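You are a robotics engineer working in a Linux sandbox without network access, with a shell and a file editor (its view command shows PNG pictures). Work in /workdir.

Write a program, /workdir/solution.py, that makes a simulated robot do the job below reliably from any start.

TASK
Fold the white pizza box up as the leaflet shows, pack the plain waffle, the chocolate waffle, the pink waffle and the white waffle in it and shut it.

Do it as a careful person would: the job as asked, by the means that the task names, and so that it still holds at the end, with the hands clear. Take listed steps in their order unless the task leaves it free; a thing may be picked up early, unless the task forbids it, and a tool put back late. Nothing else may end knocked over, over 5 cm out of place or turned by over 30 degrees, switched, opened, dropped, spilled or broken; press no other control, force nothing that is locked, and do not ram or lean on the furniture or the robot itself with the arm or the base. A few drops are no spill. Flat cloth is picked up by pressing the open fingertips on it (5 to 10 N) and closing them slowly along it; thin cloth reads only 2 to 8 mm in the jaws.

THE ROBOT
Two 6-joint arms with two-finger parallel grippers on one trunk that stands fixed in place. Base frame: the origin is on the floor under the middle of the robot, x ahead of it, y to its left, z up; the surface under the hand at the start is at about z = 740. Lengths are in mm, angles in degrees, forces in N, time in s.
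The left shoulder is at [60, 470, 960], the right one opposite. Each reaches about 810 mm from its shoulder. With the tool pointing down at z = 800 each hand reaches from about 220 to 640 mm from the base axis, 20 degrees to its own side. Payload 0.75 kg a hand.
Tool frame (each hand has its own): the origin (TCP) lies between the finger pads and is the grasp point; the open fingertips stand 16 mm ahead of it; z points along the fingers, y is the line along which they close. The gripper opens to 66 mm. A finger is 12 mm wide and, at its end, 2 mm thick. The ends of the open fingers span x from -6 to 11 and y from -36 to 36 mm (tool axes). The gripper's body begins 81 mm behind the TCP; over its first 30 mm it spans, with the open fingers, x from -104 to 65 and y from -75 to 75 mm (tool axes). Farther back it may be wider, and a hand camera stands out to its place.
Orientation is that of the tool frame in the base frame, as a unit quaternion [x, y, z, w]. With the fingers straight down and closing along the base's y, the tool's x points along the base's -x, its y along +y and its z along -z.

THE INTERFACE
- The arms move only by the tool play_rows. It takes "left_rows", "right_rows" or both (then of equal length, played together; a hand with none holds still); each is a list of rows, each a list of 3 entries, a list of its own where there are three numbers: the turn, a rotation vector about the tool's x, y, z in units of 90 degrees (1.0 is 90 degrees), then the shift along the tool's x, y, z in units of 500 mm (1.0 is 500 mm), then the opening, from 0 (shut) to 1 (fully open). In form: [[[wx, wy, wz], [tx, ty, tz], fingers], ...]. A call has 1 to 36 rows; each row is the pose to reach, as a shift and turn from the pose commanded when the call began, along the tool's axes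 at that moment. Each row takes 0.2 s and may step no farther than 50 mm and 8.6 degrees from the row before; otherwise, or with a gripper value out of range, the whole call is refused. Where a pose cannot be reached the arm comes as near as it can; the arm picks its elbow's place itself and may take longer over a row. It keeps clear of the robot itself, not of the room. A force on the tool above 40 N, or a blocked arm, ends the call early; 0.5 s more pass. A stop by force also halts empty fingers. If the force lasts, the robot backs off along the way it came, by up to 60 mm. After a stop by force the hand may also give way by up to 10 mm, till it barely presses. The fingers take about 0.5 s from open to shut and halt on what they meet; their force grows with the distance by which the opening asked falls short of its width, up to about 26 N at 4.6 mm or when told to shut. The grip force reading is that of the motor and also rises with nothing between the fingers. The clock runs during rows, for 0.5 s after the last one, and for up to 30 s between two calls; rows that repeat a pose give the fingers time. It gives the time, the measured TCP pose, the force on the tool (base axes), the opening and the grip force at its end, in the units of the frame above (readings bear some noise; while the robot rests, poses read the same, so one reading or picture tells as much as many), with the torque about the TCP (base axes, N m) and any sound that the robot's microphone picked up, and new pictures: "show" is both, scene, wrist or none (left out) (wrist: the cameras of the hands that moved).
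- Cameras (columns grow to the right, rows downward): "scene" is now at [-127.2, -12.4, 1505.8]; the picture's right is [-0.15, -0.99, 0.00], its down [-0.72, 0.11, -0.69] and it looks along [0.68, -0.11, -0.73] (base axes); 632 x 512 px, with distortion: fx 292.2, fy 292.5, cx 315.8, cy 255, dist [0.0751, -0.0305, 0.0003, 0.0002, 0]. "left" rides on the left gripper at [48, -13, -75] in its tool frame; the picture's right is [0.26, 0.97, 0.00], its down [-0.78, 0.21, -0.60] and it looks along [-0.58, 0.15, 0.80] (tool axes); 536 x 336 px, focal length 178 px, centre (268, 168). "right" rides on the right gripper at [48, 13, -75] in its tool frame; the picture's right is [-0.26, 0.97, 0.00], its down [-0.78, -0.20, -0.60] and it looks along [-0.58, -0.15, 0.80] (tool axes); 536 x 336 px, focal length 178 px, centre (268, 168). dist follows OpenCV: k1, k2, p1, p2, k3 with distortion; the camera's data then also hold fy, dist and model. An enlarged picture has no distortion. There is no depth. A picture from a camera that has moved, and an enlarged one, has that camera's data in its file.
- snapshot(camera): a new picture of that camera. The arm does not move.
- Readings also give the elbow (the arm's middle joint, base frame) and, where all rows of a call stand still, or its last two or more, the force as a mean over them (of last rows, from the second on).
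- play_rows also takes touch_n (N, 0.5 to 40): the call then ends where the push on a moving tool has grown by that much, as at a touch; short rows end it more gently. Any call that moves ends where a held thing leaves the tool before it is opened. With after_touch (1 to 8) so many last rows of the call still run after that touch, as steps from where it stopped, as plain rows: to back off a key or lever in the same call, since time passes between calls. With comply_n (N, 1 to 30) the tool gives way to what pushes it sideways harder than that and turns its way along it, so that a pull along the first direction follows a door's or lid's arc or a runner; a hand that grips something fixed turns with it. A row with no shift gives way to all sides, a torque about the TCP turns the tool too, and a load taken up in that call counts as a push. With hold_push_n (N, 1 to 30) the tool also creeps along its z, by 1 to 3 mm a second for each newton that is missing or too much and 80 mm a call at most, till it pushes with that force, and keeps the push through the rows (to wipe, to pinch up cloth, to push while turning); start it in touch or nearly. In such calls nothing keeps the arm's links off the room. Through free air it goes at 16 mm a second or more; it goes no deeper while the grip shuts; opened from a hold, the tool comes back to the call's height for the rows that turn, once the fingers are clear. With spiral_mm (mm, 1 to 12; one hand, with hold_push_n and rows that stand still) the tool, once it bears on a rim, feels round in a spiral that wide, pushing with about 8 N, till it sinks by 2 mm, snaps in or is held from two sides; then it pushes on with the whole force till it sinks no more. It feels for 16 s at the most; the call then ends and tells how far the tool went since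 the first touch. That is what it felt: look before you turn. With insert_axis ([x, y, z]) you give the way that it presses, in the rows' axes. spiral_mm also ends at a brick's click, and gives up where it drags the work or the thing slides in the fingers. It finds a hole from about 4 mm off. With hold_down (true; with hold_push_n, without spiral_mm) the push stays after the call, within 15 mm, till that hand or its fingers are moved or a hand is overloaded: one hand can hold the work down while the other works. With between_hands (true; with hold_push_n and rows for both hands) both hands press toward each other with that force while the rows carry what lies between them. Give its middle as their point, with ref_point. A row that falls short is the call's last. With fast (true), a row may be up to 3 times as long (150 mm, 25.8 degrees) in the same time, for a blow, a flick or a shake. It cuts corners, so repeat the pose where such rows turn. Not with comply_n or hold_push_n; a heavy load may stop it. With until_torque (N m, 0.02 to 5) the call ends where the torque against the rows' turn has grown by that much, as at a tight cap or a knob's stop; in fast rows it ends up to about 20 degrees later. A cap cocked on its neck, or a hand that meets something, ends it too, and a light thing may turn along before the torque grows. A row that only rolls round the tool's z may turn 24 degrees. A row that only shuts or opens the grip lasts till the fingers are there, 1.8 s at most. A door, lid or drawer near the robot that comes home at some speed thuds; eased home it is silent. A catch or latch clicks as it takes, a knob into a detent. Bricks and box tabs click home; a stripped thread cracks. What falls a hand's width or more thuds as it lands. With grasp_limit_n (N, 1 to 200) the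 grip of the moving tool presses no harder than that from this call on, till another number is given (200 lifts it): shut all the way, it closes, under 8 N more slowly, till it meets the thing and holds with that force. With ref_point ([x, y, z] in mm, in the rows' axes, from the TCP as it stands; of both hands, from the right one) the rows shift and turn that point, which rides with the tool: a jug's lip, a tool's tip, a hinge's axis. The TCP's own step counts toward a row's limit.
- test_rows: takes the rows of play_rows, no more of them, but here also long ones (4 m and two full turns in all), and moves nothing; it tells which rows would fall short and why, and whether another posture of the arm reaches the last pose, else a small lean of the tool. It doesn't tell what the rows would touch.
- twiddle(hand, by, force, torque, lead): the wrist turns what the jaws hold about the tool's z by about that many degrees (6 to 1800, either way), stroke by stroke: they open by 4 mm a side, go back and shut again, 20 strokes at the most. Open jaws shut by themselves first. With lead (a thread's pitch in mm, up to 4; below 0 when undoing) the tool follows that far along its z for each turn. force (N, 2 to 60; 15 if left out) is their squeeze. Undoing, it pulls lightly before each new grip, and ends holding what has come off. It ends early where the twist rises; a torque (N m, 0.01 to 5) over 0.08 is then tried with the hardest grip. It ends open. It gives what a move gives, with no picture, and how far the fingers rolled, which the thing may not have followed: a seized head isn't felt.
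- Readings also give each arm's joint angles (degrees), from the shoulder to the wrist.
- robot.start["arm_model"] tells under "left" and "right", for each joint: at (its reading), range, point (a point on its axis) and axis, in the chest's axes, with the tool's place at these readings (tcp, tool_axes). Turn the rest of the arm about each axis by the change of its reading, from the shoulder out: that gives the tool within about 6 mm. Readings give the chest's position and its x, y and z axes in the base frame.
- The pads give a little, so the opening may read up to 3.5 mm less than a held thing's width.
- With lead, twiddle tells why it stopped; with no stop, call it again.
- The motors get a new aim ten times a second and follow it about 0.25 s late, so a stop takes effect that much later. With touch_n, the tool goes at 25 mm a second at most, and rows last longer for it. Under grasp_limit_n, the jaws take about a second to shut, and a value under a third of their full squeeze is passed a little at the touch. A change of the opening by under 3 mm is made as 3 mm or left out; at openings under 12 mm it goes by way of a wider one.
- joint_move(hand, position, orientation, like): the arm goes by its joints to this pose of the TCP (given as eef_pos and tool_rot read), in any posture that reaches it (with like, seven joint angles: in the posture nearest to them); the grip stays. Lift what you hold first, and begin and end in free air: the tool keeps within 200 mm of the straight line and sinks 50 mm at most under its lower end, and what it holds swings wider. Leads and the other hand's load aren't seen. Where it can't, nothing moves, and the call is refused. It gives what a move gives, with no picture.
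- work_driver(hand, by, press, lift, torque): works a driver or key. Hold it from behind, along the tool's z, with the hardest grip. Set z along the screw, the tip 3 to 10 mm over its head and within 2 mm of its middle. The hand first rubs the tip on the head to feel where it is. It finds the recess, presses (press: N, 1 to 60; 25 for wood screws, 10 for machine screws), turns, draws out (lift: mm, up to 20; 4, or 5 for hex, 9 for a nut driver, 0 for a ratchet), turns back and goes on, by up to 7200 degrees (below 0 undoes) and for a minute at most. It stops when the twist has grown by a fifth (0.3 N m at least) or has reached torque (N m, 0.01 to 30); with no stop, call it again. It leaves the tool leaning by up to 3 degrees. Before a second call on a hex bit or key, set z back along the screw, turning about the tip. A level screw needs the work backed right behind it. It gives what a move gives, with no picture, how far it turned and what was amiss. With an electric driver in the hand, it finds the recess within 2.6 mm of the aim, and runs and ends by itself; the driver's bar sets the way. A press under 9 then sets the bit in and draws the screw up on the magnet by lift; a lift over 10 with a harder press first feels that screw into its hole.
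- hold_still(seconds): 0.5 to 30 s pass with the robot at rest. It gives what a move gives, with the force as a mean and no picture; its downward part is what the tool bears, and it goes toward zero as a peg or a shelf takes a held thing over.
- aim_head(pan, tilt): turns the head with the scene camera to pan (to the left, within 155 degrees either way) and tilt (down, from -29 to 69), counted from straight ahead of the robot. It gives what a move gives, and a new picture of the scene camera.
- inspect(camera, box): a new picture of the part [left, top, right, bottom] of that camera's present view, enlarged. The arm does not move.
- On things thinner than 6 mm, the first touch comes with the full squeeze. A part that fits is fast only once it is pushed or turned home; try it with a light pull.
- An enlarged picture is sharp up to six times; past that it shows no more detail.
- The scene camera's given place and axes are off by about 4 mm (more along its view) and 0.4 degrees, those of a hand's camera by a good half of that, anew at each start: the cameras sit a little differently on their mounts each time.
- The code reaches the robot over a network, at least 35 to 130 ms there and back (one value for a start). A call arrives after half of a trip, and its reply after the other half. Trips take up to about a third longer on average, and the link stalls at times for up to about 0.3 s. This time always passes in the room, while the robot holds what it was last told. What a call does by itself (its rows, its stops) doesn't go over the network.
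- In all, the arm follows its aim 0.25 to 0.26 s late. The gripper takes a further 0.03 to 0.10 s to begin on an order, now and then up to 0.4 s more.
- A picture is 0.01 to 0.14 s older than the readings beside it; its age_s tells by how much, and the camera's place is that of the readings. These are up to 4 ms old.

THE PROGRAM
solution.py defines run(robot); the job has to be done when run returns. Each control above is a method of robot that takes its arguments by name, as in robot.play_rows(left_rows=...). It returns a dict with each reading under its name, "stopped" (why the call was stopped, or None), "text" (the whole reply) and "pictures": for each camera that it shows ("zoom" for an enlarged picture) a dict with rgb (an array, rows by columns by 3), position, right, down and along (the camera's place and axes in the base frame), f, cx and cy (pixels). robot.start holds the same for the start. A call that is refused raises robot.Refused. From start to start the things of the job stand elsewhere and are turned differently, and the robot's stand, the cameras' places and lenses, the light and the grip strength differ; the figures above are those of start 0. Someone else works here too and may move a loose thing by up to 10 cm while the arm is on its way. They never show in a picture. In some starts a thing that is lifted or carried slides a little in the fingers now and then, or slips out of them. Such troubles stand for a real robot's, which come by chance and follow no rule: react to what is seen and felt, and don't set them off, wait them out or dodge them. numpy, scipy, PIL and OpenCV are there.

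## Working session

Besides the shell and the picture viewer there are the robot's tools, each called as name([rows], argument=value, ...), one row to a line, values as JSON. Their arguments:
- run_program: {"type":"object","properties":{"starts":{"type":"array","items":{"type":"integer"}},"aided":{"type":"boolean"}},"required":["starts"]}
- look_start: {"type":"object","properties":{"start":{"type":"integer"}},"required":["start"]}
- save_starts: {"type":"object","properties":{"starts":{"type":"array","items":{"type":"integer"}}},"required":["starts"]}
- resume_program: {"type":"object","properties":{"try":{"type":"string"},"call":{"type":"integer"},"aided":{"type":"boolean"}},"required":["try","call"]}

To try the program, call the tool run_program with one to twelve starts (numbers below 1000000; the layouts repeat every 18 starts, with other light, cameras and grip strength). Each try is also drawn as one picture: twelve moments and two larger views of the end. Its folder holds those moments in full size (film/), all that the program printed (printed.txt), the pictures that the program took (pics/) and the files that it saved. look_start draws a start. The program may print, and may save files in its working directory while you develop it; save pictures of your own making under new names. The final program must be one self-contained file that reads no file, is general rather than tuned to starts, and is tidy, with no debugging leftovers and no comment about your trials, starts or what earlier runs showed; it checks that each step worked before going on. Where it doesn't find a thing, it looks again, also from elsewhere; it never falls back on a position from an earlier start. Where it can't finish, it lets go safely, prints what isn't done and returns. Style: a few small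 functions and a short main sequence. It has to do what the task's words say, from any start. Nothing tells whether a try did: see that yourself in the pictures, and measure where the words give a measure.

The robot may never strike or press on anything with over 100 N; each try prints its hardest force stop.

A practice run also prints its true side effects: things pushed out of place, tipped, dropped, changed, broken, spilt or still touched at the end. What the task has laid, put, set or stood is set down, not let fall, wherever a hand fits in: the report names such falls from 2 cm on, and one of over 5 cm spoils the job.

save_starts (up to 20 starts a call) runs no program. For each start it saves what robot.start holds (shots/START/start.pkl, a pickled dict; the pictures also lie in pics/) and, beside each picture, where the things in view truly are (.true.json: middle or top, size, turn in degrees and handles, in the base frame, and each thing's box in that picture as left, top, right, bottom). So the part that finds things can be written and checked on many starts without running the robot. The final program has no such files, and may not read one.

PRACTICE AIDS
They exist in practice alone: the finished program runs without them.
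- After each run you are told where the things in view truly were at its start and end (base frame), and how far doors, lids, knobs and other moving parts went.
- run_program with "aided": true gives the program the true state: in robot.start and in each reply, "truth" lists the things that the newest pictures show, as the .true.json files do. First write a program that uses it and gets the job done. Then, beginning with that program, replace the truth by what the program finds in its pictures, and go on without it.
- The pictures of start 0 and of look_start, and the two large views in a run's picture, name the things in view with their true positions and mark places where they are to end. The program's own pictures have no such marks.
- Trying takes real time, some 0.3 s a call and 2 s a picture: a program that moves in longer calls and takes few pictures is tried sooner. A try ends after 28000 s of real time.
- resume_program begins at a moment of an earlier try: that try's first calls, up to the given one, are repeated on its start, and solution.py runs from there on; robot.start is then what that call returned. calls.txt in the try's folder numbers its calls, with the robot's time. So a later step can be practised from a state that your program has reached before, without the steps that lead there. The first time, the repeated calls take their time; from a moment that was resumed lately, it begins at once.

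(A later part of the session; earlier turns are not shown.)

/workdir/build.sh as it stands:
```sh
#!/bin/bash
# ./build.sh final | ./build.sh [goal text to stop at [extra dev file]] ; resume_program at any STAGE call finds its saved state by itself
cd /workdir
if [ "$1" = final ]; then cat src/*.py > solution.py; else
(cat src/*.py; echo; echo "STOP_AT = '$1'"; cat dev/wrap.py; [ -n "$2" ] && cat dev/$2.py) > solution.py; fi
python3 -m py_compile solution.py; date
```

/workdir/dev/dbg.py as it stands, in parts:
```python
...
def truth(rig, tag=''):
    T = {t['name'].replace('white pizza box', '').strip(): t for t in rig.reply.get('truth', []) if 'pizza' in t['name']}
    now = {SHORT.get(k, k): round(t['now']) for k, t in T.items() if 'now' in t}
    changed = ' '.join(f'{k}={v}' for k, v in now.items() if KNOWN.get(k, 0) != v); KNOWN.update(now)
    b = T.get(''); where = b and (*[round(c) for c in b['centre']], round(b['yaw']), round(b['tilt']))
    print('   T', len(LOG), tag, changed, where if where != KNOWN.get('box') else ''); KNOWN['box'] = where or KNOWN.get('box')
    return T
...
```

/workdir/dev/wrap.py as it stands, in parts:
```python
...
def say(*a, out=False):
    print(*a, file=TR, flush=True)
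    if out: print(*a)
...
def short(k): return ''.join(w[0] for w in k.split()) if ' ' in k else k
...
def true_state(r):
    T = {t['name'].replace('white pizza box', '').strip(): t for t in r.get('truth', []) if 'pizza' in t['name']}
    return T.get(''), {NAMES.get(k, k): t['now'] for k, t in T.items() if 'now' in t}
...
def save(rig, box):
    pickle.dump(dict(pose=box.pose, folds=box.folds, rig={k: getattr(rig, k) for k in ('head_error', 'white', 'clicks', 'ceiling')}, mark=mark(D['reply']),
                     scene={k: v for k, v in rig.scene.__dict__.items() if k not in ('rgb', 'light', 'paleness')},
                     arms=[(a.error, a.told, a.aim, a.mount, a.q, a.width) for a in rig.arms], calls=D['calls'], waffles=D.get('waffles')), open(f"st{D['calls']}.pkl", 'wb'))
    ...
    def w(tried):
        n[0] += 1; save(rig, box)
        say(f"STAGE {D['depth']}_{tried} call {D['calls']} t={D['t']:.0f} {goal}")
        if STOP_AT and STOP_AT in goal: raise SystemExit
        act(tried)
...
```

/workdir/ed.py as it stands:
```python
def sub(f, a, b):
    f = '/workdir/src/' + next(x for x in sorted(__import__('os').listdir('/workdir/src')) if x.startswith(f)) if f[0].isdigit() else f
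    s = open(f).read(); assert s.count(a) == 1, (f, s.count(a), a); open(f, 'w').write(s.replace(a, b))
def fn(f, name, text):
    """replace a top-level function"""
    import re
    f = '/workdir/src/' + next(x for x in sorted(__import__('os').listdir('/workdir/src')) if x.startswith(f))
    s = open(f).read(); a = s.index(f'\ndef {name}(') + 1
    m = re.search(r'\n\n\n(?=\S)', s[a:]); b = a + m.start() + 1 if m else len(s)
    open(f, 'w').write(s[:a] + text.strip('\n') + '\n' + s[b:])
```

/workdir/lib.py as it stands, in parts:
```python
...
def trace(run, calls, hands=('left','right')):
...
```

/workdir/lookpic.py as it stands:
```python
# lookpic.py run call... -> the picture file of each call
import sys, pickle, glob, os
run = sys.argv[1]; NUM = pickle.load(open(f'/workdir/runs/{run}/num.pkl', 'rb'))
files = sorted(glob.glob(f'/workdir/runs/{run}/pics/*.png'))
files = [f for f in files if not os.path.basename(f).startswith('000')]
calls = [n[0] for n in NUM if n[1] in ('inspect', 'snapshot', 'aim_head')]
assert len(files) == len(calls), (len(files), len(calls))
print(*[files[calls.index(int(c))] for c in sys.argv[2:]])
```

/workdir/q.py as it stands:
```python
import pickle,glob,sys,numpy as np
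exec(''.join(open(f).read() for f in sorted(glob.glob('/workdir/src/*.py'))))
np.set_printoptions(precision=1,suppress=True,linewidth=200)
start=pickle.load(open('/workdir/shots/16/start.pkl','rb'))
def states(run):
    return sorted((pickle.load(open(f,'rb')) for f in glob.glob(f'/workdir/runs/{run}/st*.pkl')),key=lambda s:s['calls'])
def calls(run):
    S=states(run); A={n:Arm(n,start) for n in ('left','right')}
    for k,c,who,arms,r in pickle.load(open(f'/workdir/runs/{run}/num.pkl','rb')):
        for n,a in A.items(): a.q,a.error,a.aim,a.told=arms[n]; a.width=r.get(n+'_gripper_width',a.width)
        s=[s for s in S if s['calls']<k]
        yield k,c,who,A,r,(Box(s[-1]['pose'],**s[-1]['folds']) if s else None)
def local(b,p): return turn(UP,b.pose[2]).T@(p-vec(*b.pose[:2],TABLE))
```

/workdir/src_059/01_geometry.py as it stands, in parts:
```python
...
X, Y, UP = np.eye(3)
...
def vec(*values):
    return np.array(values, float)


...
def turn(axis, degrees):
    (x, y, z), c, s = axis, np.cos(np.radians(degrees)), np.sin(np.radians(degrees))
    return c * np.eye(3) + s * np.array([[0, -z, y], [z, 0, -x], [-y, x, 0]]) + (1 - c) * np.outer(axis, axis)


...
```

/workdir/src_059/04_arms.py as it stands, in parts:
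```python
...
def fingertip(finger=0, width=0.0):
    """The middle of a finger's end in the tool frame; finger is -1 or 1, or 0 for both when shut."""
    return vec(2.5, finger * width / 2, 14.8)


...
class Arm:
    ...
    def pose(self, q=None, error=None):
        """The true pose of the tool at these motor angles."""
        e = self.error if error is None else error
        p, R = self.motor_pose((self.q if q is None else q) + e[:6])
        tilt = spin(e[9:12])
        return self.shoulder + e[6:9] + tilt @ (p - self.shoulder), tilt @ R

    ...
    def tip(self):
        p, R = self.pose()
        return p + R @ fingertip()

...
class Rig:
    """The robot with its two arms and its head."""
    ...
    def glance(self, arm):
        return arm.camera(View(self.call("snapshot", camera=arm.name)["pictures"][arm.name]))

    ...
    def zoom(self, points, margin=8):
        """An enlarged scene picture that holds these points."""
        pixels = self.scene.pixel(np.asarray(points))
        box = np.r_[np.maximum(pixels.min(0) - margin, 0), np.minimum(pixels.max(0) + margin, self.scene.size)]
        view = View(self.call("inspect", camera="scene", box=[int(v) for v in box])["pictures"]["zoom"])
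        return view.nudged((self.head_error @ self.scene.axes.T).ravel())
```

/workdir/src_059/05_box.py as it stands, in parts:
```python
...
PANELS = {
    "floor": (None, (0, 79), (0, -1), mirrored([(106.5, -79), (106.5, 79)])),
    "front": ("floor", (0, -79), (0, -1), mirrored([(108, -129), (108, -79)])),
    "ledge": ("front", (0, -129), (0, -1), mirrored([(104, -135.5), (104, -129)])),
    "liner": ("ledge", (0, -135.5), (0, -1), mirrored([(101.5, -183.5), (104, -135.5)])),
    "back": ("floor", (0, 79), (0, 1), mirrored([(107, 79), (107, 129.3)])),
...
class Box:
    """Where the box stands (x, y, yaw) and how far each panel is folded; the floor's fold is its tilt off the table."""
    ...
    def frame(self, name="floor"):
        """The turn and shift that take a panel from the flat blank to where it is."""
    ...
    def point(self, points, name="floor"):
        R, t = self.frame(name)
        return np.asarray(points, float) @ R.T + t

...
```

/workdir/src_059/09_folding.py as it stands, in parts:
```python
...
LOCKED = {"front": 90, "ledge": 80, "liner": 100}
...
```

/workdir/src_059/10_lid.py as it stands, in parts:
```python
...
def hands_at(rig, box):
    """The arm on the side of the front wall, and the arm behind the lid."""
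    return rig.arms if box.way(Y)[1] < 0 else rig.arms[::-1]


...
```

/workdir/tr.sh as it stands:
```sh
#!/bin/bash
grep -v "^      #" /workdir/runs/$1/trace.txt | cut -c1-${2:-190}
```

```bash
cd /workdir; for s in 29 24; do echo "=== $s"; ./tr.sh 059_start$s 175 | sed -n '/liner off/,$p' | grep -v "cost\|^STAGE 2"; done
```

```text
=== 29
STAGE 1_0 call 283 t=535 get the liner off the table
  LOOK #294 0.90 [421.2 153.4 180.1] rs=88 rfe=94 rbe=91 ls=90 lfe=87 lbe=87 | off [12.2 -7.6  0.1] 
  LOOK #307 0.91 [420.5 143.9 180.7] liner=2 rs=88 rfe=93 rbe=91 ls=90 lfe=87 lbe=86 | off [11.5 -7.1  0.7] 
STAGE 1_1 call 307 t=582 get the liner off the table
  LOOK #320 0.90 [417.1 135.4 180.8] liner=17 rs=88 rfe=93 rbe=91 ls=89 lfe=87 lbe=86 | off [12.1 -7.6 -0.2] 
STAGE 1_0 call 320 t=609 lock the front wall
  LOOK #331 0.90 [419.7 153.3 180. ] liner=17 rs=88 rfe=94 rbe=91 ls=89 lfe=87 lbe=86 | off [11.7 -6.7 -0. ] 
  TROUBLE Trouble there is no way for the hand to get there @ act>click_tabs>feasible>feasible
  LOOK #368 0.80 [419.7 152.3 179.7] front=55 ledge=12 liner=43 rs=88 rfe=90 rbe=91 ls=91 lfe=99 lbe=86 | off [11.7 -6.7  0.7] ledge=-43
STAGE 1_1 call 368 t=687 lock the front wall
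  TROUBLE Trouble the card has jammed @ act>roll_over>carry
  LOOK #393 0.77 [419.3 149.9 179.3] front=55 ledge=34 liner=73 rs=88 rfe=92 rbe=91 ls=91 lfe=99 lbe=87 | off [11.3 -7.1  0.3] 
STAGE 1_2 call 393 t=733 lock the front wall
  TROUBLE Trouble there is no way for the hand to get there @ act>click_tabs>feasible>feasible
  LOOK #426 0.69 [419.4 149.8 179.3] front=50 ledge=18 liner=45 rs=88 rfe=89 rbe=91 ls=90 lfe=100 lbe=86 | off [11.4 -7.2  0.3] ledge=-36
  LOOK #427 0.66 [419.5 149.8 179.2] front=54 ledge=16 liner=41 rs=88 rfe=91 rbe=91 ls=90 lfe=101 lbe=86 | off [11.5 -7.2  0.2] ledge=-38
STAGE 1_3 call 427 t=789 lock the front wall
   STOP #443 ['carry', 'roll_over'] stopped in row 3 (left hand): the force on the tool passed its limit at 40 N (the readings are from after the 
  TROUBLE Trouble stopped in row 3 (left hand): the force on the tool passed its limit at 40 N (the readings are from after the stop); the @ act>roll_over>carry>play>check
  LOOK #453 0.80 [419.1 142.6 178.5] front=50 ledge=16 liner=44 rs=88 rfe=103 rbe=91 ls=90 lfe=100 lbe=86 | off [12.1 -7.4  0.5] 
STAGE 1_4 call 453 t=839 lock the front wall
  TROUBLE Trouble the card has jammed @ act>roll_over>carry
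  LOOK #478 0.76 [419.  141.  178.1] front=53 ledge=34 liner=74 rs=88 rfe=91 rbe=91 ls=90 lfe=99 lbe=86 | off [12.  -7.   0.1] 
  TROUBLE Trouble could not lock the front wall @ fold_tray>lock_front>achieve>achieve
END t=884 calls=478 retries=['get right side off x2', 'get left side off x2', 'get liner off table x2', 'lock front wall x5']
=== 24
STAGE 1_0 call 306 t=576 get the liner off the table
  LOOK #317 0.91 [419.5 123.6 179.7] rs=88 rfe=88 rbe=87 ls=88 lfe=87 lbe=88 | off [ 7.5 -8.4 -0.3] 
  LOOK #330 0.91 [416.  117.1 179.4] liner=9 rs=88 rfe=88 rbe=86 ls=88 lfe=86 lbe=87 | off [ 8.  -7.9  0.4] 
STAGE 1_1 call 330 t=623 get the liner off the table
  LOOK #343 0.91 [412.3 111.1 179.7] liner=19 rs=88 rfe=87 rbe=86 ls=88 lfe=86 lbe=87 | off [ 8.3 -7.9 -0.3] 
STAGE 1_0 call 343 t=651 lock the front wall
  TROUBLE Trouble the front wall has not rolled over @ act>roll_over
  LOOK #380 0.87 [407.7 111.5 180.2] front=44 ledge=10 liner=40 rs=87 rfe=88 rbe=88 ls=90 lfe=86 lbe=88 | off [ 7.7 -8.5  0.2] 
STAGE 1_1 call 380 t=708 lock the front wall
   STOP #398 ['carry', 'roll_over'] stopped in row 3 (left hand): the force on the tool passed its limit at 40 N (the readings are from after the 
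  TROUBLE Trouble stopped in row 3 (left hand): the force on the tool passed its limit at 40 N (the readings are from after the stop); the @ act>roll_over>carry>play>check
  LOOK #408 0.42 [399.1 122.7 177.6] ledge=26 liner=58 rs=87 rfe=88 rbe=88 ls=89 lfe=84 lbe=82 | off [  7.1 -28.3   0.6] liner=-7 ledge=17
  LOOK #409 0.41 [399.1 123.8 177.6] ledge=26 liner=60 rs=87 rfe=91 rbe=88 ls=89 lfe=86 lbe=82 | off [  7.1 -27.2   0.6] liner=-5 ledge=17
  LOOK #411 wide 0.92 [400.2 142.8 177.6] front=36 ledge=20 liner=53 rs=87 rfe=88 rbe=87 ls=90 lfe=86 lbe=88 | off [ 8.2 -8.2  0.6] liner=-12 ledge=11
  LOOK #412 0.88 [400.  142.3 177.6] front=34 ledge=22 liner=52 rs=87 rfe=88 rbe=87 ls=89 lfe=86 lbe=88 | off [ 8.  -8.7  0.6] liner=-13 ledge=13
STAGE 1_2 call 412 t=768 lock the front wall
  LOOK #423 0.86 [420.1 123.1 179.5] front=34 ledge=22 liner=53 rs=87 rfe=88 rbe=87 ls=89 lfe=86 lbe=88 | off [ 8.1 -7.9  0.5] liner=-12 ledge=13
   STOP #440 ['carry', 'roll_over'] stopped in row 3 (left hand): the force on the tool passed its limit at 40 N (the readings are from after the 
  TROUBLE Trouble stopped in row 3 (left hand): the force on the tool passed its limit at 40 N (the readings are from after the stop); the @ act>roll_over>carry>play>check
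  LOOK #450 0.89 [419.  119.5 179.5] front=24 ledge=20 liner=50 rs=87 rfe=88 rbe=87 ls=90 lfe=86 lbe=88 | off [ 8.  -8.5  0.5] liner=-9
STAGE 1_3 call 450 t=844 lock the front wall
   STOP #467 ['carry', 'roll_over'] stopped in row 3 (left hand): the force on the tool passed its limit at 40 N (the readings are from after the 
  TROUBLE Trouble stopped in row 3 (left hand): the force on the tool passed its limit at 40 N (the readings are from after the stop); the @ act>roll_over>carry>play>check
  LOOK #477 0.83 [417.3 117.5 179.6] front=16 ledge=30 liner=64 rs=87 rfe=88 rbe=87 ls=89 lfe=86 lbe=88 | off [ 8.3 -8.5 -0.4] liner=6
STAGE 1_4 call 477 t=894 lock the front wall
  TROUBLE Trouble the card has jammed @ act>roll_over>carry
  LOOK #506 0.87 [417.  115.2 179.2] front=16 ledge=18 liner=46 rs=87 rfe=88 rbe=87 ls=90 lfe=87 lbe=88 | off [ 8.  -7.8  0.2] liner=-9
  TROUBLE Trouble could not lock the front wall @ fold_tray>lock_front>achieve>achieve
END t=946 calls=506 retries=['get right side off x2', 'get left side off x2', 'fold right front ear x2', 'get liner off table x2', 'lock front wall x5']
```

```bash
cd /workdir && python3 pin_an.py -a 059_start{23,26,31,20} 2>&1 | cut -c1-170 | awk '{print $1,$2,$3,$4,$5,$(NF-8),$(NF-7),$(NF-6),$(NF-2),$(NF-1),$NF}' | head -60
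```

```text
23 rs l30,0,-1 0>11 mv-1 | w57.5 i-6.8 t46 w28 i1
23 rs l30,0,-1 11>23 mv-6 | w57.5 i-7.5 t46 w46 i-1
23 ls l-30,0,1 0>8 mv-13 | w58.7 i-10.5 t44 w23 i-9
23 ls l-30,0,1 8>21 mv-12 | w56.8 i-10.7 t45 w46 i-11
23 liner l0,0,1 0>2 mv-8 | w59.0 i-10.8 t45 w30 i-2
23 liner l0,0,1 2>16 mv-6 | w59.3 i-11.6 t46 w45 i0
23 rw r0,0,1 0>18 mv-4 | w52.2 i-9.7 t45 w39 i-1
23 lw r15,5,-1 0>12 mv-4 | w52.4 i-11.5 t44 w18 i-8
23 lw r15,5,-1 12>24 mv-6 | w51.9 i-14.7 t45 w37 i-10
23 flap r0,0,-1 0>11 mv-2 | w51.3 i-9.2 t46 w13 i3
23 flap r0,0,1 11>25 mv-5 | w49.1 i-8.2 t47 w38 i-3
26 rs l0,0,-1 0>8 mv4 | w58.6 i-7.7 t46 w16 i6
26 rs l0,0,-1 8>22 mv-2 | w59.5 i-9.3 t46 w46 i-2
26 ls l-30,0,1 0>0 mv-8 | w58.4 i-9.2 t43 w0 i-4
26 ls l-30,0,1 0>0 mv-19 | w56.6 i-8.2 t44 w0 i-6
26 ls l-30,0,1 0>13 mv-16 | w57.4 i-8.1 t44 w10 i-7
26 ls l-55,10,1 13>26 mv-13 | w52.3 i-4.6 t45 w44 i-10
26 liner l0,0,1 0>0 mv-9 | w59.0 i-10.8 t45 w30 i-3
26 liner l0,0,1 0>16 mv-8 | w57.9 i-9.7 t45 w47 i-2
26 rw r0,0,1 0>19 mv-3 | w53.0 i-10.4 t45 w39 i-1
26 lw r15,5,-1 0>12 mv-2 | w52.6 i-10.4 t44 w0 i-6
26 lw r15,5,-1 12>24 mv-3 | w51.7 i-14.9 t45 w37 i-9
26 flap r0,0,1 0>17 mv-4 | w52.0 i-9.2 t46 w38 i-2
31 rs l0,0,1 0>12 mv-14 | w60.0 i-8.9 t47 w30 i2
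31 rs l0,0,1 12>13 mv-19 i-11.0 o-5.4 T-0.15 arm cannot r
31 rs l-30,30,1 13>13 mv-13 i-8.1 o-0.1 T-0.52 arm cannot r
31 rs r-55,-30,1 13>26 mv-0 | w56.7 i-5.9 t43 w44 i-3
31 ls l-30,0,1 0>6 mv-13 | w58.5 i-10.1 t43 w0 i-4
31 ls l-30,0,1 6>21 mv-15 | w57.3 i-10.5 t45 w46 i-11
31 liner l0,0,1 0>17 mv-8 | w59.4 i-10.6 t45 w50 i-6
31 rw r0,-5,1 0>20 mv-4 | w52.5 i-8.7 t46 w38 i-2
31 lw r15,10,-1 0>14 mv-8 | w51.3 i-10.9 t44 w15 i-9
31 lw r15,10,-1 14>26 mv-4 | w51.0 i-11.2 t45 w37 i-9
31 flap r15,0,1 0>16 mv-8 | w51.6 i-9.8 t46 w38 i-3
20 rs l0,0,-1 0>12 mv-3 | w58.9 i-7.8 t46 w29 i1
20 rs l0,0,-1 12>25 mv-3 | w56.7 i-7.5 t46 w45 i-3
20 ls l-30,0,1 0>7 mv-11 | w60.1 i-9.6 t44 w3 i-2
20 ls l-30,0,1 7>21 mv-12 | w56.8 i-12.0 t45 w46 i-11
20 liner l0,0,1 0>3 mv-10 | w57.3 i-10.6 t45 w27 i-1
20 liner l0,0,1 3>17 mv-10 | w56.8 i-10.2 t45 w46 i-4
20 rw r0,0,1 0>19 mv-7 | w52.5 i-10.2 t46 w38 i-3
20 lw r15,5,-1 0>12 mv-4 | w49.8 i-11.3 t45 w16 i-9
20 lw r15,5,-1 12>24 mv-3 | w50.3 i-11.4 t45 w37 i-10
20 flap r0,0,-1 0>13 mv-8 | w51.8 i-9.8 t46 w26 i-1
20 flap r15,0,-1 13>26 mv-7 | w49.7 i-9.4 t47 w37 i-3
```

```bash
cd /workdir && for s in 27 33 30; do echo "=== $s"; ./tr.sh 059_start$s 175 | sed -n '/lock the front/,/wing off/p' | grep -v "^STAGE 2\|easiest tow\|STOP" | sed 's/rs=.*|/|/; s/stopped in row//' | cut -c1-130; done; for r in runs/05[79]_*; do echo -n "$(basename $r): "; grep -h "cost click_tabs\|cost roll_over\|easiest roll" $r/trace.txt | awk '{printf "%s=%s%s%s ", $2, $4, $5,$6$7}' | head -c 150; echo; done
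```

```text
=== 27
STAGE 1_0 call 357 t=688 lock the front wall
  LOOK #368 0.91 [418.2 122.9 179.4] liner=22 | off [10.2  3.9  0.4] 
    cost easiest roll_over 0 ['left', 0, -1]
    cost roll_over act 14 ['.']
  TROUBLE Trouble the front wall has not rolled over @ act>roll_over
  LOOK #402 0.87 [416.  120.2 179.5] front=3 ledge=2 liner=30 | off [9.  4.2 0.5] 
STAGE 1_1 call 402 t=761 lock the front wall
    cost easiest roll_over 0 ['left', 0, -1]
    cost roll_over act 14 ['.']
  TROUBLE Trouble the front wall has not rolled over @ act>roll_over
  LOOK #436 0.85 [415.1 118.4 179.5] front=3 ledge=2 liner=22 | off [9.1 4.4 0.5] 
STAGE 1_2 call 436 t=816 lock the front wall
    cost easiest roll_over 0 ['left', 0, -1]
    cost roll_over act 14 ['.']
  TROUBLE Trouble  3 (left hand): the force on the tool passed its limit at 40 N (the readings are from after the stop); the @ act
  LOOK #466 0.89 [414.2 114.8 179.2] front=48 ledge=10 liner=36 | off [10.2  4.8  0.2] 
STAGE 1_3 call 466 t=871 lock the front wall
    cost easiest roll_over 0 ['left', 0, -1]
    cost roll_over act 14 ['.']
  TROUBLE Trouble the front wall has not rolled over @ act>roll_over
  LOOK #500 0.81 [408.8 113.9 179.7] front=25 ledge=22 liner=58 | off [ 9.8  3.9 -0.3] liner=15
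STAGE 1_4 call 500 t=929 lock the front wall
    cost easiest roll_over 0 ['left', 0, -1]
    cost roll_over act 14 ['.']
  TROUBLE Trouble the front wall has not rolled over @ act>roll_over
  LOOK #536 0.84 [404.  114.6 179.8] front=14 ledge=28 liner=61 | off [10.   4.6 -0.2] liner=18
  TROUBLE Trouble could not lock the front wall @ fold_tray>lock_front>achieve>achieve
END t=987 calls=536 retries=['get right side off x2', 'get left side off x3', 'fold right front ear x2', 'get liner off table x2',
=== 33
STAGE 1_0 call 296 t=557 lock the front wall
  LOOK #307 0.90 [404.4  24.6 360.4] liner=16 | off [-3.6  0.6  0.4] 
  LOOK #318 0.92 [407.1  24.8 360.6] liner=16 | off [-3.9  0.8  0.6] 
    cost easiest roll_over 4 ['right', 0, 1]
    cost roll_over act 14 ['.']
    cost click_tabs act 42 ['.']
   TEXT #347 ['come_down', 'click_tabs'] left hand out of reach, approached as far as the arm can: row 5 (row 5: the arm would mee
  TROUBLE Trouble a pose is out of reach @ act>click_tabs>come_down>move>play>check
  LOOK #358 0.78 [410.   24.4 361. ] front=55 ledge=8 liner=34 | off [-4.   0.4  1. ] 
STAGE 1_1 call 358 t=658 lock the front wall
  LOOK #369 0.78 [392.3  21.3 360.5] front=55 ledge=8 liner=34 | off [-3.7  0.3  0.5] 
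    cost easiest roll_over 0 ['right', 0, 1]
    cost roll_over act 14 ['.']
  TROUBLE Trouble the card has jammed @ act>roll_over>carry
  LOOK #395 0.78 [392.4  22.9 360.8] front=55 ledge=8 liner=34 | off [-3.6  0.9  0.8] 
STAGE 1_2 call 395 t=724 lock the front wall
    cost easiest roll_over 0 ['right', 0, 1]
    cost roll_over act 14 ['.']
  TROUBLE Trouble the card has jammed @ act>roll_over>carry
  LOOK #421 0.77 [392.6  24.3 361. ] front=54 ledge=10 liner=33 | off [-3.4  0.3  1. ] 
STAGE 1_3 call 421 t=771 lock the front wall
    cost easiest roll_over 0 ['right', 0, 1]
    cost roll_over act 14 ['.']
  TROUBLE Trouble the card has jammed @ act>roll_over>carry
  LOOK #446 0.77 [392.4  26.4 361.3] front=55 ledge=10 liner=33 | off [-3.6  0.4  0.3] 
STAGE 1_4 call 446 t=815 lock the front wall
    cost easiest roll_over 1 ['right', 0, 1]
    cost roll_over act 14 ['.']
  TROUBLE Trouble the card has jammed @ act>roll_over>carry
  LOOK #471 0.77 [392.4  27.3 361.5] front=55 ledge=10 liner=33 | off [-3.6  0.3  0.5] 
  TROUBLE Trouble could not lock the front wall @ fold_tray>lock_front>achieve>achieve
END t=860 calls=471 retries=['get left side off x2', 'get right side off x2', 'square sides x2', 'lock front wall x5']
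=== 30
STAGE 1_0 call 298 t=554 lock the front wall
  LOOK #309 0.88 [435.4 111.7 180.4] liner=36 | off [ 7.4 -7.3  0.4] 
    cost easiest roll_over 0 ['left', 0, -1]
    cost roll_over act 14 ['.']
  TROUBLE Trouble the front wall has not rolled over @ act>roll_over
  LOOK #343 0.89 [433.3 108.6 180.3] liner=2 | off [ 7.3 -7.4  0.3] 
STAGE 1_1 call 343 t=625 lock the front wall
    cost easiest roll_over 0 ['left', 0, -1]
    cost roll_over act 14 ['.']
  TROUBLE Trouble the front wall has not rolled over @ act>roll_over
  LOOK #377 0.89 [432.2 106.5 180.1] liner=2 | off [ 7.2 -7.5  0.1] 
STAGE 1_2 call 377 t=679 lock the front wall
  LOOK #388 0.90 [419.7 124.8 180. ] liner=2 | off [ 6.7 -7.2  0. ] 
    cost easiest roll_over 0 ['left', 0, -1]
    cost roll_over act 14 ['.']
  TROUBLE Trouble the front wall has not rolled over @ act>roll_over
  LOOK #422 0.91 [418.2 121.9 179.9] liner=3 | off [ 7.2 -7.1 -0.1] 
STAGE 1_3 call 422 t=752 lock the front wall
    cost easiest roll_over 0 ['left', 0, -1]
    cost roll_over act 14 ['.']
    cost click_tabs act 59 ['.']
   TEXT #458 ['click_tabs', 'act'] heard: click, click
  LOOK #465 0.87 [415.6 124.5 177.4] front=89 ledge=80 liner=99 | off [ 7.6 -7.5  0.4] 
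STAGE 1_0 call 465 t=823 get the right wing off the table
057_start0: easiest=0['left',0,-1] roll_over=14['.'] click_tabs=34['.'] 
057_start1: easiest=0['right',0,1] roll_over=14['.'] click_tabs=62['.'] 
057_start12: 
057_start13: 
057_start15: easiest=0['right',0,1] roll_over=14['.'] click_tabs=41['.'] 
057_start16: easiest=0['left',0,-1] roll_over=14['.'] click_tabs=32['.'] 
057_start2: easiest=0['left',0,-1] roll_over=14['.'] click_tabs=38['.'] 
057_start3: easiest=0['left',0,-1] roll_over=14['.'] click_tabs=37['.'] 
057_start4: easiest=0['left',0,-1] roll_over=14['.'] click_tabs=43['.'] 
057_start6: easiest=0['left',0,-1] roll_over=14['.'] click_tabs=43['.'] easiest=0['left',0,-1] roll_over=14['.'] 
057_start7: easiest=7['right',0,1] roll_over=14['.'] click_tabs=42['.'] 
057_start9: easiest=0['left',0,-1] roll_over=14['.'] click_tabs=38['.'] 
059_start20: easiest=0['left',0,-1] roll_over=14['.'] click_tabs=44['.'] 
059_start23: easiest=0['left',0,-1] roll_over=14['.'] click_tabs=35['.'] 
059_start24: easiest=0['left',0,-1] roll_over=14['.'] easiest=0['left',0,-1] roll_over=14['.'] easiest=0['left',0,-1] roll_over=14['.'] easiest=0['left',0,-1] roll
059_start26: easiest=0['left',0,-1] roll_over=14['.'] click_tabs=43['.'] 
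059_start27: easiest=0['left',0,-1] roll_over=14['.'] easiest=0['left',0,-1] roll_over=14['.'] easiest=0['left',0,-1] roll_over=14['.'] easiest=0['left',0,-1] roll
059_start28: easiest=0['left',0,-1] roll_over=14['.'] click_tabs=33['.'] 
059_start29: easiest=0['left',0,-1] roll_over=15['.'] click_tabs=999['.'] easiest=0['left',0,-1] roll_over=14['.'] easiest=0['left',0,-1] roll_over=14['.'] click_t
059_start30: easiest=0['left',0,-1] roll_over=14['.'] easiest=0['left',0,-1] roll_over=14['.'] easiest=0['left',0,-1] roll_over=14['.'] easiest=0['left',0,-1] roll
059_start31: easiest=0['left',0,-1] roll_over=14['.'] click_tabs=34['.'] 
059_start32: easiest=0['left',0,-1] roll_over=14['.'] click_tabs=44['.'] 
059_start33: easiest=4['right',0,1] roll_over=14['.'] click_tabs=42['.'] easiest=0['right',0,1] roll_over=14['.'] easiest=0['right',0,1] roll_over=14['.'] easiest=
059_start35: easiest=0['left',0,-1] roll_over=14['.'] click_tabs=44['.'] 
```

```bash
cd /workdir && cat > roll_an.py <<'E'
import sys
from q import *
def rolls(run, full=False):
    cur=[]; truth={}
    for l in open(f'runs/{run}/trace.txt'):
        m=__import__('re').match(r'      #(\d+) .* TRUE (.*)',l)
        if m: truth[int(m.group(1))]=m.group(2)
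    for k,c,who,A,r,b in calls(run):
        if c=='play_rows' and (who==['carry','roll_over'] or who[0] in('roll_over','click_tabs')):
            arm=max(A.values(),key=lambda a:-local(b,a.tip())[1]) if who[0]!='click_tabs' else arm
            p,R=arm.pose(); t=sorted((local(b,p+R@fingertip(s,arm.width)) for s in (-1,1)),key=lambda v:-v[1]); F=turn(UP,b.pose[2]).T@arm.force
            o=A['left' if arm.name=='right' else 'right']; ot=local(b,o.tip())
            cur.append((k,who[0][:3],f"{k} {who[0][:3]} w{arm.width:.0f} in({t[0][1]:.0f},{t[0][2]:.0f}) out({t[1][1]:.0f},{t[1][2]:.0f}) F({F[1]:.0f},{F[2]:.0f})"+(f" o{ot} F{o.force[2]:.0f}" if who[0]=='click_tabs' else '')+(' CLICK' if 'click' in r.get('heard','') else ''),arm.width))
    return cur
if __name__=='__main__':
    for run in sys.argv[2:]:
        print('==',run); cur=rolls(run); n=0
        for a,b in zip(cur,[(0,)]+cur):
            if a[0]-b[0]>8: n+=1; print('--')
            if n>int(sys.argv[1]): break
            print(a[2])
E
python3 roll_an.py 1 059_start24 059_start27 059_start23 | cut -c1-100
```

```text
== 059_start24
--
353 car w0 in(-177,14) out(-177,14) F(-1,-1)
354 car w0 in(-167,34) out(-167,34) F(-1,-1)
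355 car w0 in(-151,59) out(-151,59) F(-1,-1)
356 car w0 in(-126,75) out(-126,75) F(-1,-1)
357 car w0 in(-100,84) out(-100,84) F(-1,-1)
358 car w13 in(-79,82) out(-90,76) F(-1,-1)
359 car w37 in(-64,74) out(-97,58) F(-1,-1)
360 car w41 in(-55,67) out(-93,52) F(-1,-1)
361 car w38 in(-49,62) out(-86,50) F(-1,-1)
362 car w35 in(-43,58) out(-78,50) F(-1,-1)
363 car w32 in(-53,36) out(-84,32) F(-1,-1)
364 car w37 in(-44,25) out(-81,23) F(-1,-1)
365 car w37 in(-44,13) out(-81,13) F(-1,-1)
366 car w37 in(-43,11) out(-80,11) F(-1,-1)
367 car w38 in(-43,12) out(-81,11) F(-1,-1)
368 rol w36 in(-46,12) out(-82,11) F(-1,-1)
369 rol w3 in(-80,20) out(-83,20) F(-1,-1)
--
== 059_start27
--
378 car w0 in(-194,10) out(-194,10) F(-1,-1)
379 car w0 in(-184,35) out(-184,35) F(-1,-1)
380 car w0 in(-167,58) out(-167,58) F(-1,-1)
381 car w0 in(-140,78) out(-140,78) F(-1,-1)
382 car w0 in(-117,84) out(-117,84) F(-1,-1)
383 car w13 in(-97,81) out(-108,75) F(-1,-1)
384 car w40 in(-83,73) out(-119,56) F(-1,-1)
385 car w40 in(-74,65) out(-111,50) F(-1,-1)
386 car w37 in(-71,56) out(-106,45) F(-1,-1)
387 car w34 in(-73,47) out(-106,40) F(-1,-1)
388 car w31 in(-74,38) out(-105,35) F(-1,-1)
389 car w37 in(-60,29) out(-97,26) F(-1,-1)
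390 car w37 in(-57,17) out(-94,16) F(-1,-1)
391 car w37 in(-58,14) out(-95,13) F(-1,-1)
392 car w37 in(-63,11) out(-100,11) F(-1,-1)
393 rol w0 in(-94,11) out(-94,11) F(-1,-1)
--
== 059_start23
--
354 car w0 in(-175,10) out(-175,10) F(-1,-1)
355 car w0 in(-165,35) out(-165,35) F(-1,-1)
356 car w0 in(-147,59) out(-147,59) F(-1,-1)
357 car w0 in(-125,77) out(-125,77) F(-1,-1)
358 car w0 in(-97,85) out(-97,85) F(-1,-1)
359 car w13 in(-75,82) out(-86,75) F(-1,-1)
360 car w39 in(-63,74) out(-98,57) F(-1,-1)
361 car w40 in(-56,68) out(-92,52) F(-1,-1)
362 car w37 in(-50,58) out(-85,47) F(-1,-1)
363 car w37 in(-48,48) out(-83,40) F(-1,-1)
364 car w30 in(-49,39) out(-79,36) F(-1,-1)
365 car w36 in(-40,29) out(-77,26) F(-1,-1)
366 car w37 in(-39,16) out(-76,15) F(-1,-1)
367 car w37 in(-40,12) out(-76,12) F(-1,-1)
368 car w37 in(-39,10) out(-76,10) F(-1,-1)
369 rol w8 in(-67,11) out(-76,11) F(-1,-1)
375 cli w8 in(-70,13) out(-78,13) F(-1,-1) o[ 86.1 -73.7  61.9] F0
376 cli w8 in(-70,13) out(-78,13) F(-1,-1) o[ 86.  -74.   58.4] F0
377 cli w8 in(-70,13) out(-78,13) F(-1,-1) o[ 86.4 -73.   54.6] F0
378 cli w8 in(-70,13) out(-78,13) F(-1,-1) o[ 86.3 -72.8  54.5] F0
379 cli w8 in(-70,13) out(-78,13) F(-1,-1) o[ 86.3 -72.6  54.3] F0
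380 cli w11 in(-68,13) out(-79,13) F(-1,-1) o[ 85.9 -70.1  49.9] F0 CLICK
381 cli w11 in(-68,13) out(-80,13) F(-1,-1) o[ 85.7 -73.1  65.6] F0
```

```bash
cd /workdir && python3 - <<'E'
from ed import *
sub('q.py',"def calls(run):\n    S=states(run);","""def boxes(run):
    import re
    LONG={(''.join(w[0] for w in k.split()) if ' ' in k else k):k for k in PANELS}
    return [(int(m.group(1)),Box(vec(*map(float,m.group(3).split())),**{LONG[a]:float(b) for a,b in (x.split('=') for x in m.group(4).split())})) for m in (re.match(r'  LOOK #(\\d+) (?:wide )?(\\S+) \\[(.*?)\\] (.*)\\|',l) for l in open(f'/workdir/runs/{run}/trace.txt')) if m]
def calls(run):
    S=boxes(run);""")
sub('q.py',"a.width=r.get(n+'_gripper_width',a.width)","a.width=r.get(n+'_gripper_width',a.width); a.force=vec(*r.get(n+'_ft_force',a.force))")
sub('q.py',"s=[s for s in S if s['calls']<k]","s=[b for c_,b in S if c_<k]")
sub('q.py',"(Box(s[-1]['pose'],**s[-1]['folds']) if s else None)","(s[-1] if s else None)")
E
./tr.sh 059_start30 150 | sed -n '/liner off/,/lock the front/p' | sed 's/rs=.*|/|/' | head; python3 - <<'E'
import subprocess
from PIL import Image
fs=[subprocess.check_output(['python3','lookpic.py',r,str(k)],text=True,cwd='/workdir').strip() for r,k in (('059_start30',309),('059_start30',343),('059_start30',422),('059_start27',368),('059_start27',402),('059_start24',343),('059_start24',380),('059_start33',358))]
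W=Image.new('RGB',(4*400,2*330))
for j,f in enumerate(fs):
    im=Image.open(f); W.paste(im.crop((0,90,400,420)) if j<7 else im.crop((232,90,632,420)),(j%4*400,j//4*330))
W.save('/tmp/m.png')
E
```

```text
STAGE 1_0 call 285 t=527 get the liner off the table
    cost pinch_up act 0 ['left', 0, 0, 1]
  LOOK #298 0.86 [435.6 112.4 180.6] liner=36 | off [ 7.6 -6.6  0.6] 
STAGE 1_0 call 298 t=554 lock the front wall
```

View /tmp/m.png

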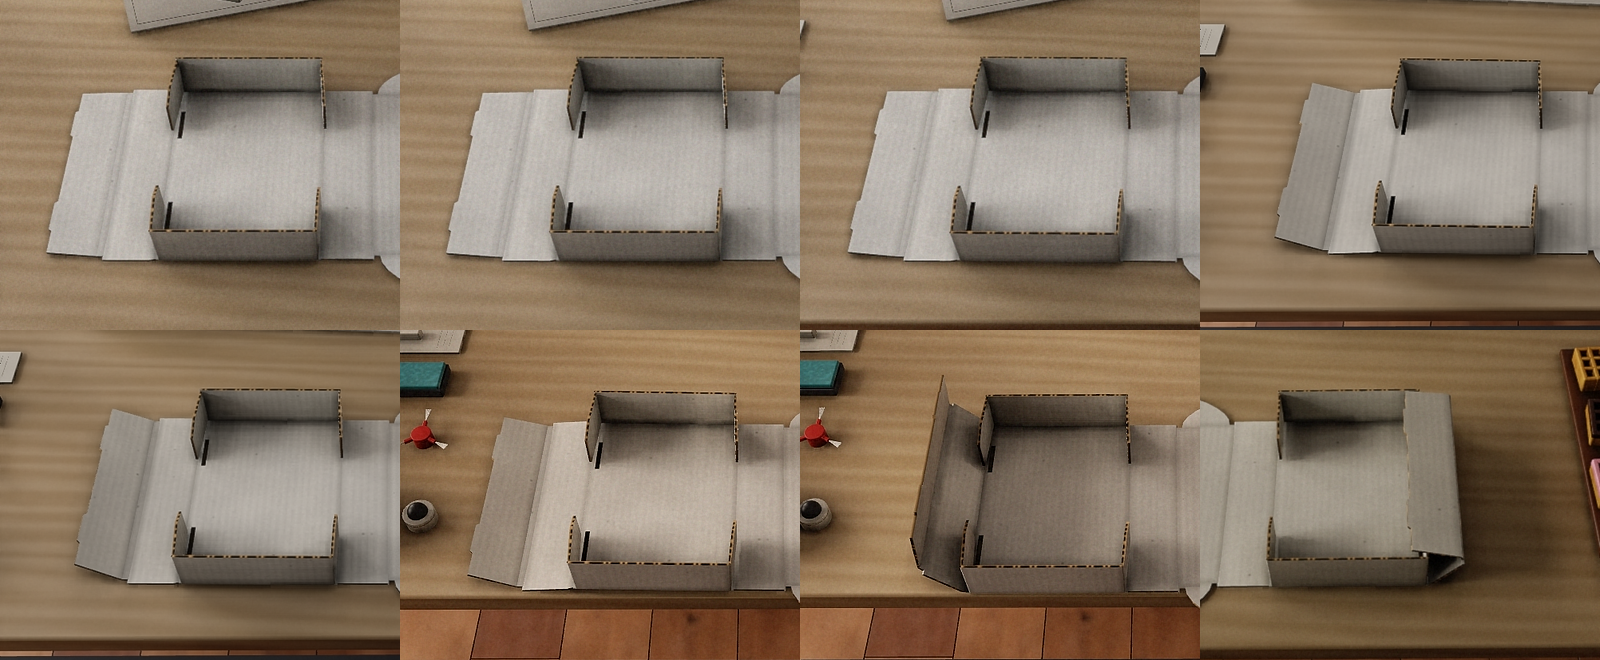

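```bash
cd /workdir && python3 - <<'E'
from roll_an import *
import re
rows={}
for run in ['059_start24','059_start27','059_start23','059_start26','059_start20','059_start35','057_start6']:
    cur=rolls(run); first=[]
    for a,b in zip(cur,[cur[0]]+cur):
        if a[0]-b[0]>2: break
        first.append(re.sub(r'^\d+ \w+ ','',a[2]).replace('in(','').replace('out(','').replace(')','').replace('F(','F'))
    rows[run]=first
print(*[f'{r:26}' for r in rows])
for k in range(18): print(*[f"{(v[k] if k<len(v) else ''):26}" for v in rows.values()])
E
for s in 24 27 23 26 20 35; do grep -m1 "LOOK #" runs/059_start$s/trace.txt; grep -B1 -m1 "easiest roll_over" runs/059_start$s/trace.txt | head -1 | cut -c1-140; done
```

```text
059_start24                059_start27                059_start23                059_start26                059_start20                059_start35                057_start6                
w0 -177,14 -177,14 F-1,-0  w0 -176,10 -176,10 F0,-4   w0 -177,10 -177,10 F1,-5   w0 -178,9 -178,9 F-1,-4    w0 -176,11 -176,11 F-1,-4  w0 -178,10 -178,10 F0,-5   w0 -178,11 -178,11 F1,-5  
w0 -167,34 -167,34 F-2,-6  w0 -167,35 -167,35 F-0,-6  w0 -167,35 -167,35 F-1,-5  w0 -168,35 -168,35 F-2,-6  w0 -167,35 -167,35 F-2,-6  w0 -168,34 -168,34 F-0,-6  w0 -169,36 -169,36 F-1,-6 
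w0 -151,59 -151,59 F-3,-4  w0 -150,58 -150,58 F-2,-6  w0 -149,59 -149,59 F-3,-6  w0 -148,61 -148,61 F-3,-4  w0 -149,59 -149,59 F-2,-6  w0 -148,61 -148,61 F-2,-5  w0 -149,60 -149,60 F-2,-5 
w0 -126,75 -126,75 F-2,-4  w0 -122,78 -122,78 F0,-4   w0 -127,77 -127,77 F-2,-1  w0 -125,78 -125,78 F-3,-4  w0 -127,77 -127,77 F-3,-4  w0 -127,77 -127,77 F-3,0   w0 -126,77 -126,77 F-4,-4 
w0 -100,84 -100,84 F-3,-1  w0 -99,84 -99,84 F-1,-0    w0 -100,85 -100,85 F-5,0   w0 -100,84 -100,84 F-3,1   w0 -101,83 -101,83 F-3,0   w0 -99,83 -99,83 F-4,0     w0 -101,83 -101,83 F-3,-0 
w13 -79,82 -90,76 F-3,6    w13 -79,81 -91,75 F-2,1    w13 -77,82 -88,75 F-4,4    w13 -77,82 -88,76 F-4,4    w13 -76,82 -88,76 F-4,5    w13 -77,82 -88,76 F-4,3    w13 -78,81 -89,74 F-4,5   
w37 -64,74 -97,58 F-2,5    w40 -65,73 -101,56 F-1,1   w39 -65,74 -100,57 F-4,5   w40 -64,74 -99,57 F-4,6    w40 -63,74 -98,57 F-4,6    w37 -64,75 -97,59 F-4,6    w40 -63,74 -99,57 F-3,4   
w41 -55,67 -93,52 F-3,7    w40 -56,65 -94,50 F-2,2    w40 -58,68 -95,52 F-5,7    w40 -57,68 -94,53 F-6,8    w40 -56,67 -93,52 F-6,7    w40 -56,67 -93,52 F-6,7    w40 -56,67 -92,52 F-3,7   
w38 -49,62 -86,50 F-5,15   w37 -53,56 -89,45 F-4,1    w37 -53,58 -88,47 F-5,6    w37 -52,58 -86,46 F-4,8    w37 -51,57 -87,46 F-4,7    w37 -52,58 -87,47 F-4,7    w37 -51,58 -86,47 F-2,7   
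w35 -43,58 -78,50 F-5,25   w34 -55,47 -88,40 F-3,2    w37 -50,48 -86,40 F-4,7    w37 -50,48 -86,40 F-4,7    w34 -51,47 -85,40 F-2,7    w34 -51,47 -85,40 F-3,9    w34 -50,48 -84,41 F-1,6   
w32 -53,36 -84,32 F-1,6    w31 -56,38 -87,35 F-4,1    w30 -51,39 -81,36 F-3,6    w31 -52,39 -83,36 F-2,6    w32 -52,39 -83,36 F-2,6    w32 -52,39 -83,36 F-2,7    w31 -50,41 -82,38 F-1,11  
w37 -44,25 -81,23 F-2,3    w37 -42,29 -79,26 F-4,0    w36 -43,29 -79,26 F-4,5    w36 -43,28 -79,26 F-2,5    w35 -44,29 -79,27 F-1,5    w35 -44,29 -79,27 F-3,7    w36 -43,29 -79,27 F-2,7   
w37 -44,13 -81,13 F-4,4    w37 -39,17 -77,16 F-3,2    w37 -42,16 -79,15 F-6,8    w36 -42,17 -79,16 F-5,6    w38 -40,15 -78,15 F-4,7    w36 -42,15 -79,15 F-5,7    w37 -41,14 -78,14 F-4,7   
w37 -43,11 -80,11 F-4,3    w37 -40,14 -77,13 F-3,1    w37 -42,12 -79,12 F-3,6    w36 -43,14 -79,14 F-3,7    w38 -41,13 -79,13 F4,3     w36 -42,11 -79,11 F-1,5    w36 -42,9 -78,9 F2,4      
w38 -43,12 -81,11 F6,-5    w37 -45,11 -82,11 F4,-2    w37 -42,10 -79,10 F0,2     w36 -42,12 -79,12 F1,5     w38 -41,11 -79,11 F4,4     w36 -43,10 -79,10 F3,2     w36 -41,9 -78,9 F6,-2     
w36 -46,12 -82,11 F14,-3   w0 -76,11 -76,11 F3,-5     w8 -70,11 -78,11 F8,1      w8 -70,12 -78,12 F5,-8     w8 -69,11 -77,11 F7,-5     w8 -70,11 -78,11 F4,-8     w8 -69,11 -77,11 F5,-5    
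w3 -80,20 -82,20 F-0,1                                                                                                                                                                      
                                                                                                                                                                                            
  LOOK #5 0.97 [445.6 124.1 164.1]  | off [ 7.6 -8.9  0.1] 
STAGE 1_0 call 343 t=651 lock the front wall
  LOOK #5 0.97 [473.9  94.4 180.7]  | off [ 8.9  4.4 -0.3] 
  LOOK #368 0.91 [418.2 122.9 179.4] liner=22 rs=89 rfe=89 rbe=87 ls=89 lfe=87 lbe=87 | off [10.2  3.9  0.4] 
  LOOK #5 0.97 [439.5  73.5 167.2]  | off [10.5 -4.5  0.2] 
  LOOK #344 0.93 [430.1 108.  180.1] liner=17 rs=89 rfe=88 rbe=91 ls=87 lfe=87 lbe=86 | off [10.1 -4.   0.1] 
  LOOK #5 0.97 [445.2 102.1 165.6]  | off [ 9.2 -4.9 -0.4] 
  LOOK #357 0.90 [418.6 125.  179.5] liner=17 rs=89 rfe=89 rbe=86 ls=88 lfe=87 lbe=87 | off [ 9.6 -5.   0.5] 
  LOOK #5 0.98 [439.3 108.3 167.8]  | off [ 5.3 -3.7 -0.2] 
  LOOK #320 0.90 [419.1 124.  179.4] liner=19 rs=89 rfe=87 rbe=87 ls=90 lfe=86 lbe=88 | off [ 6.1 -3.   0.4] 
  LOOK #5 0.97 [477.9 107.2 180.6]  | off [ 1.9  2.2 -0.4] 
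  LOOK #322 0.92 [420.6 123.9 179.3] liner=19 rs=89 rfe=91 rbe=87 ls=90 lfe=87 lbe=86 | off [2.6 1.9 0.3] 
```

```bash
cd /workdir && cat > dev/x4.py <<'E'

_play = Rig.play; BOX = []
def peek(rig, arm=None, tag=''):
    box = BOX[-1]; now = {}; b = None
    for take in (lambda: rig.zoom(box.point([(x, y, z) for x in (-110, 110) for y in (-190, -40) for z in (0, 100)])), lambda: rig.glance(rig.left), lambda: rig.glance(rig.right)):
        take(); c, n = true_state(D['reply']); now |= n; b = b or c
        if all(k in now for k in LOCKED): break
    arm = arm or hands_at(rig, box)[0]; p, R = arm.pose(); loc = lambda v: box.frame()[0].T @ v
    t = sorted((loc(p + R @ fingertip(s, arm.width) - box.frame()[1]) for s in (-1, 1)), key=lambda v: -v[1]); F = loc(arm.force)
    say(f"PEEK {tag}#{D['calls']} w{arm.width:.0f} in({t[0][1]:.0f},{t[0][2]:.0f}) out({t[1][1]:.0f},{t[1][2]:.0f}) F({F[1]:.0f},{F[2]:.0f})", *[f"{now.get(k, -99):.0f}" for k in LOCKED],
        ' '.join(f'{short(k)}={v:.0f}' for k, v in now.items() if 'side' in k or 'front ear' in k), b and b['centre'][:2], out=True)
def play(self, paths, **o):
    f = sys._getframe(1); names = []
    while f: names.append(f.f_code.co_name); f = f.f_back
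    try: _play(self, paths, **o)
    finally:
        if 'roll_over' in names and not {'come_down', 'press', 'rise'} & set(names): peek(self)
Rig.play = play
_roll = roll_over
def roll_over(rig, box, *a):
    BOX.append(box)
    try: return _roll(rig, box, *a)
    except Trouble as e: say('ROLL FAILED', e, out=True); raise
    finally:
        if ONCE: raise SystemExit
ONCE = True
E
./build.sh "" x4; grep "STAGE.*lock the front" runs/059_start{27,24,33,29}/trace.txt | grep 1_0; tail -n 2 runs/059_start27/calls.txt; sed -n 357,358p runs/059_start27/calls.txt | cut -c1-100
```

```text
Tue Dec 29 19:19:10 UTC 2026
runs/059_start27/trace.txt:STAGE 1_0 call 357 t=688 lock the front wall
runs/059_start24/trace.txt:STAGE 1_0 call 343 t=651 lock the front wall
runs/059_start33/trace.txt:STAGE 1_0 call 296 t=557 lock the front wall
runs/059_start29/trace.txt:STAGE 1_0 call 320 t=609 lock the front wall
535 987.0 s joint_move
536 987.1 s inspect
357 688.5 s inspect
358 691.0 s joint_move
```

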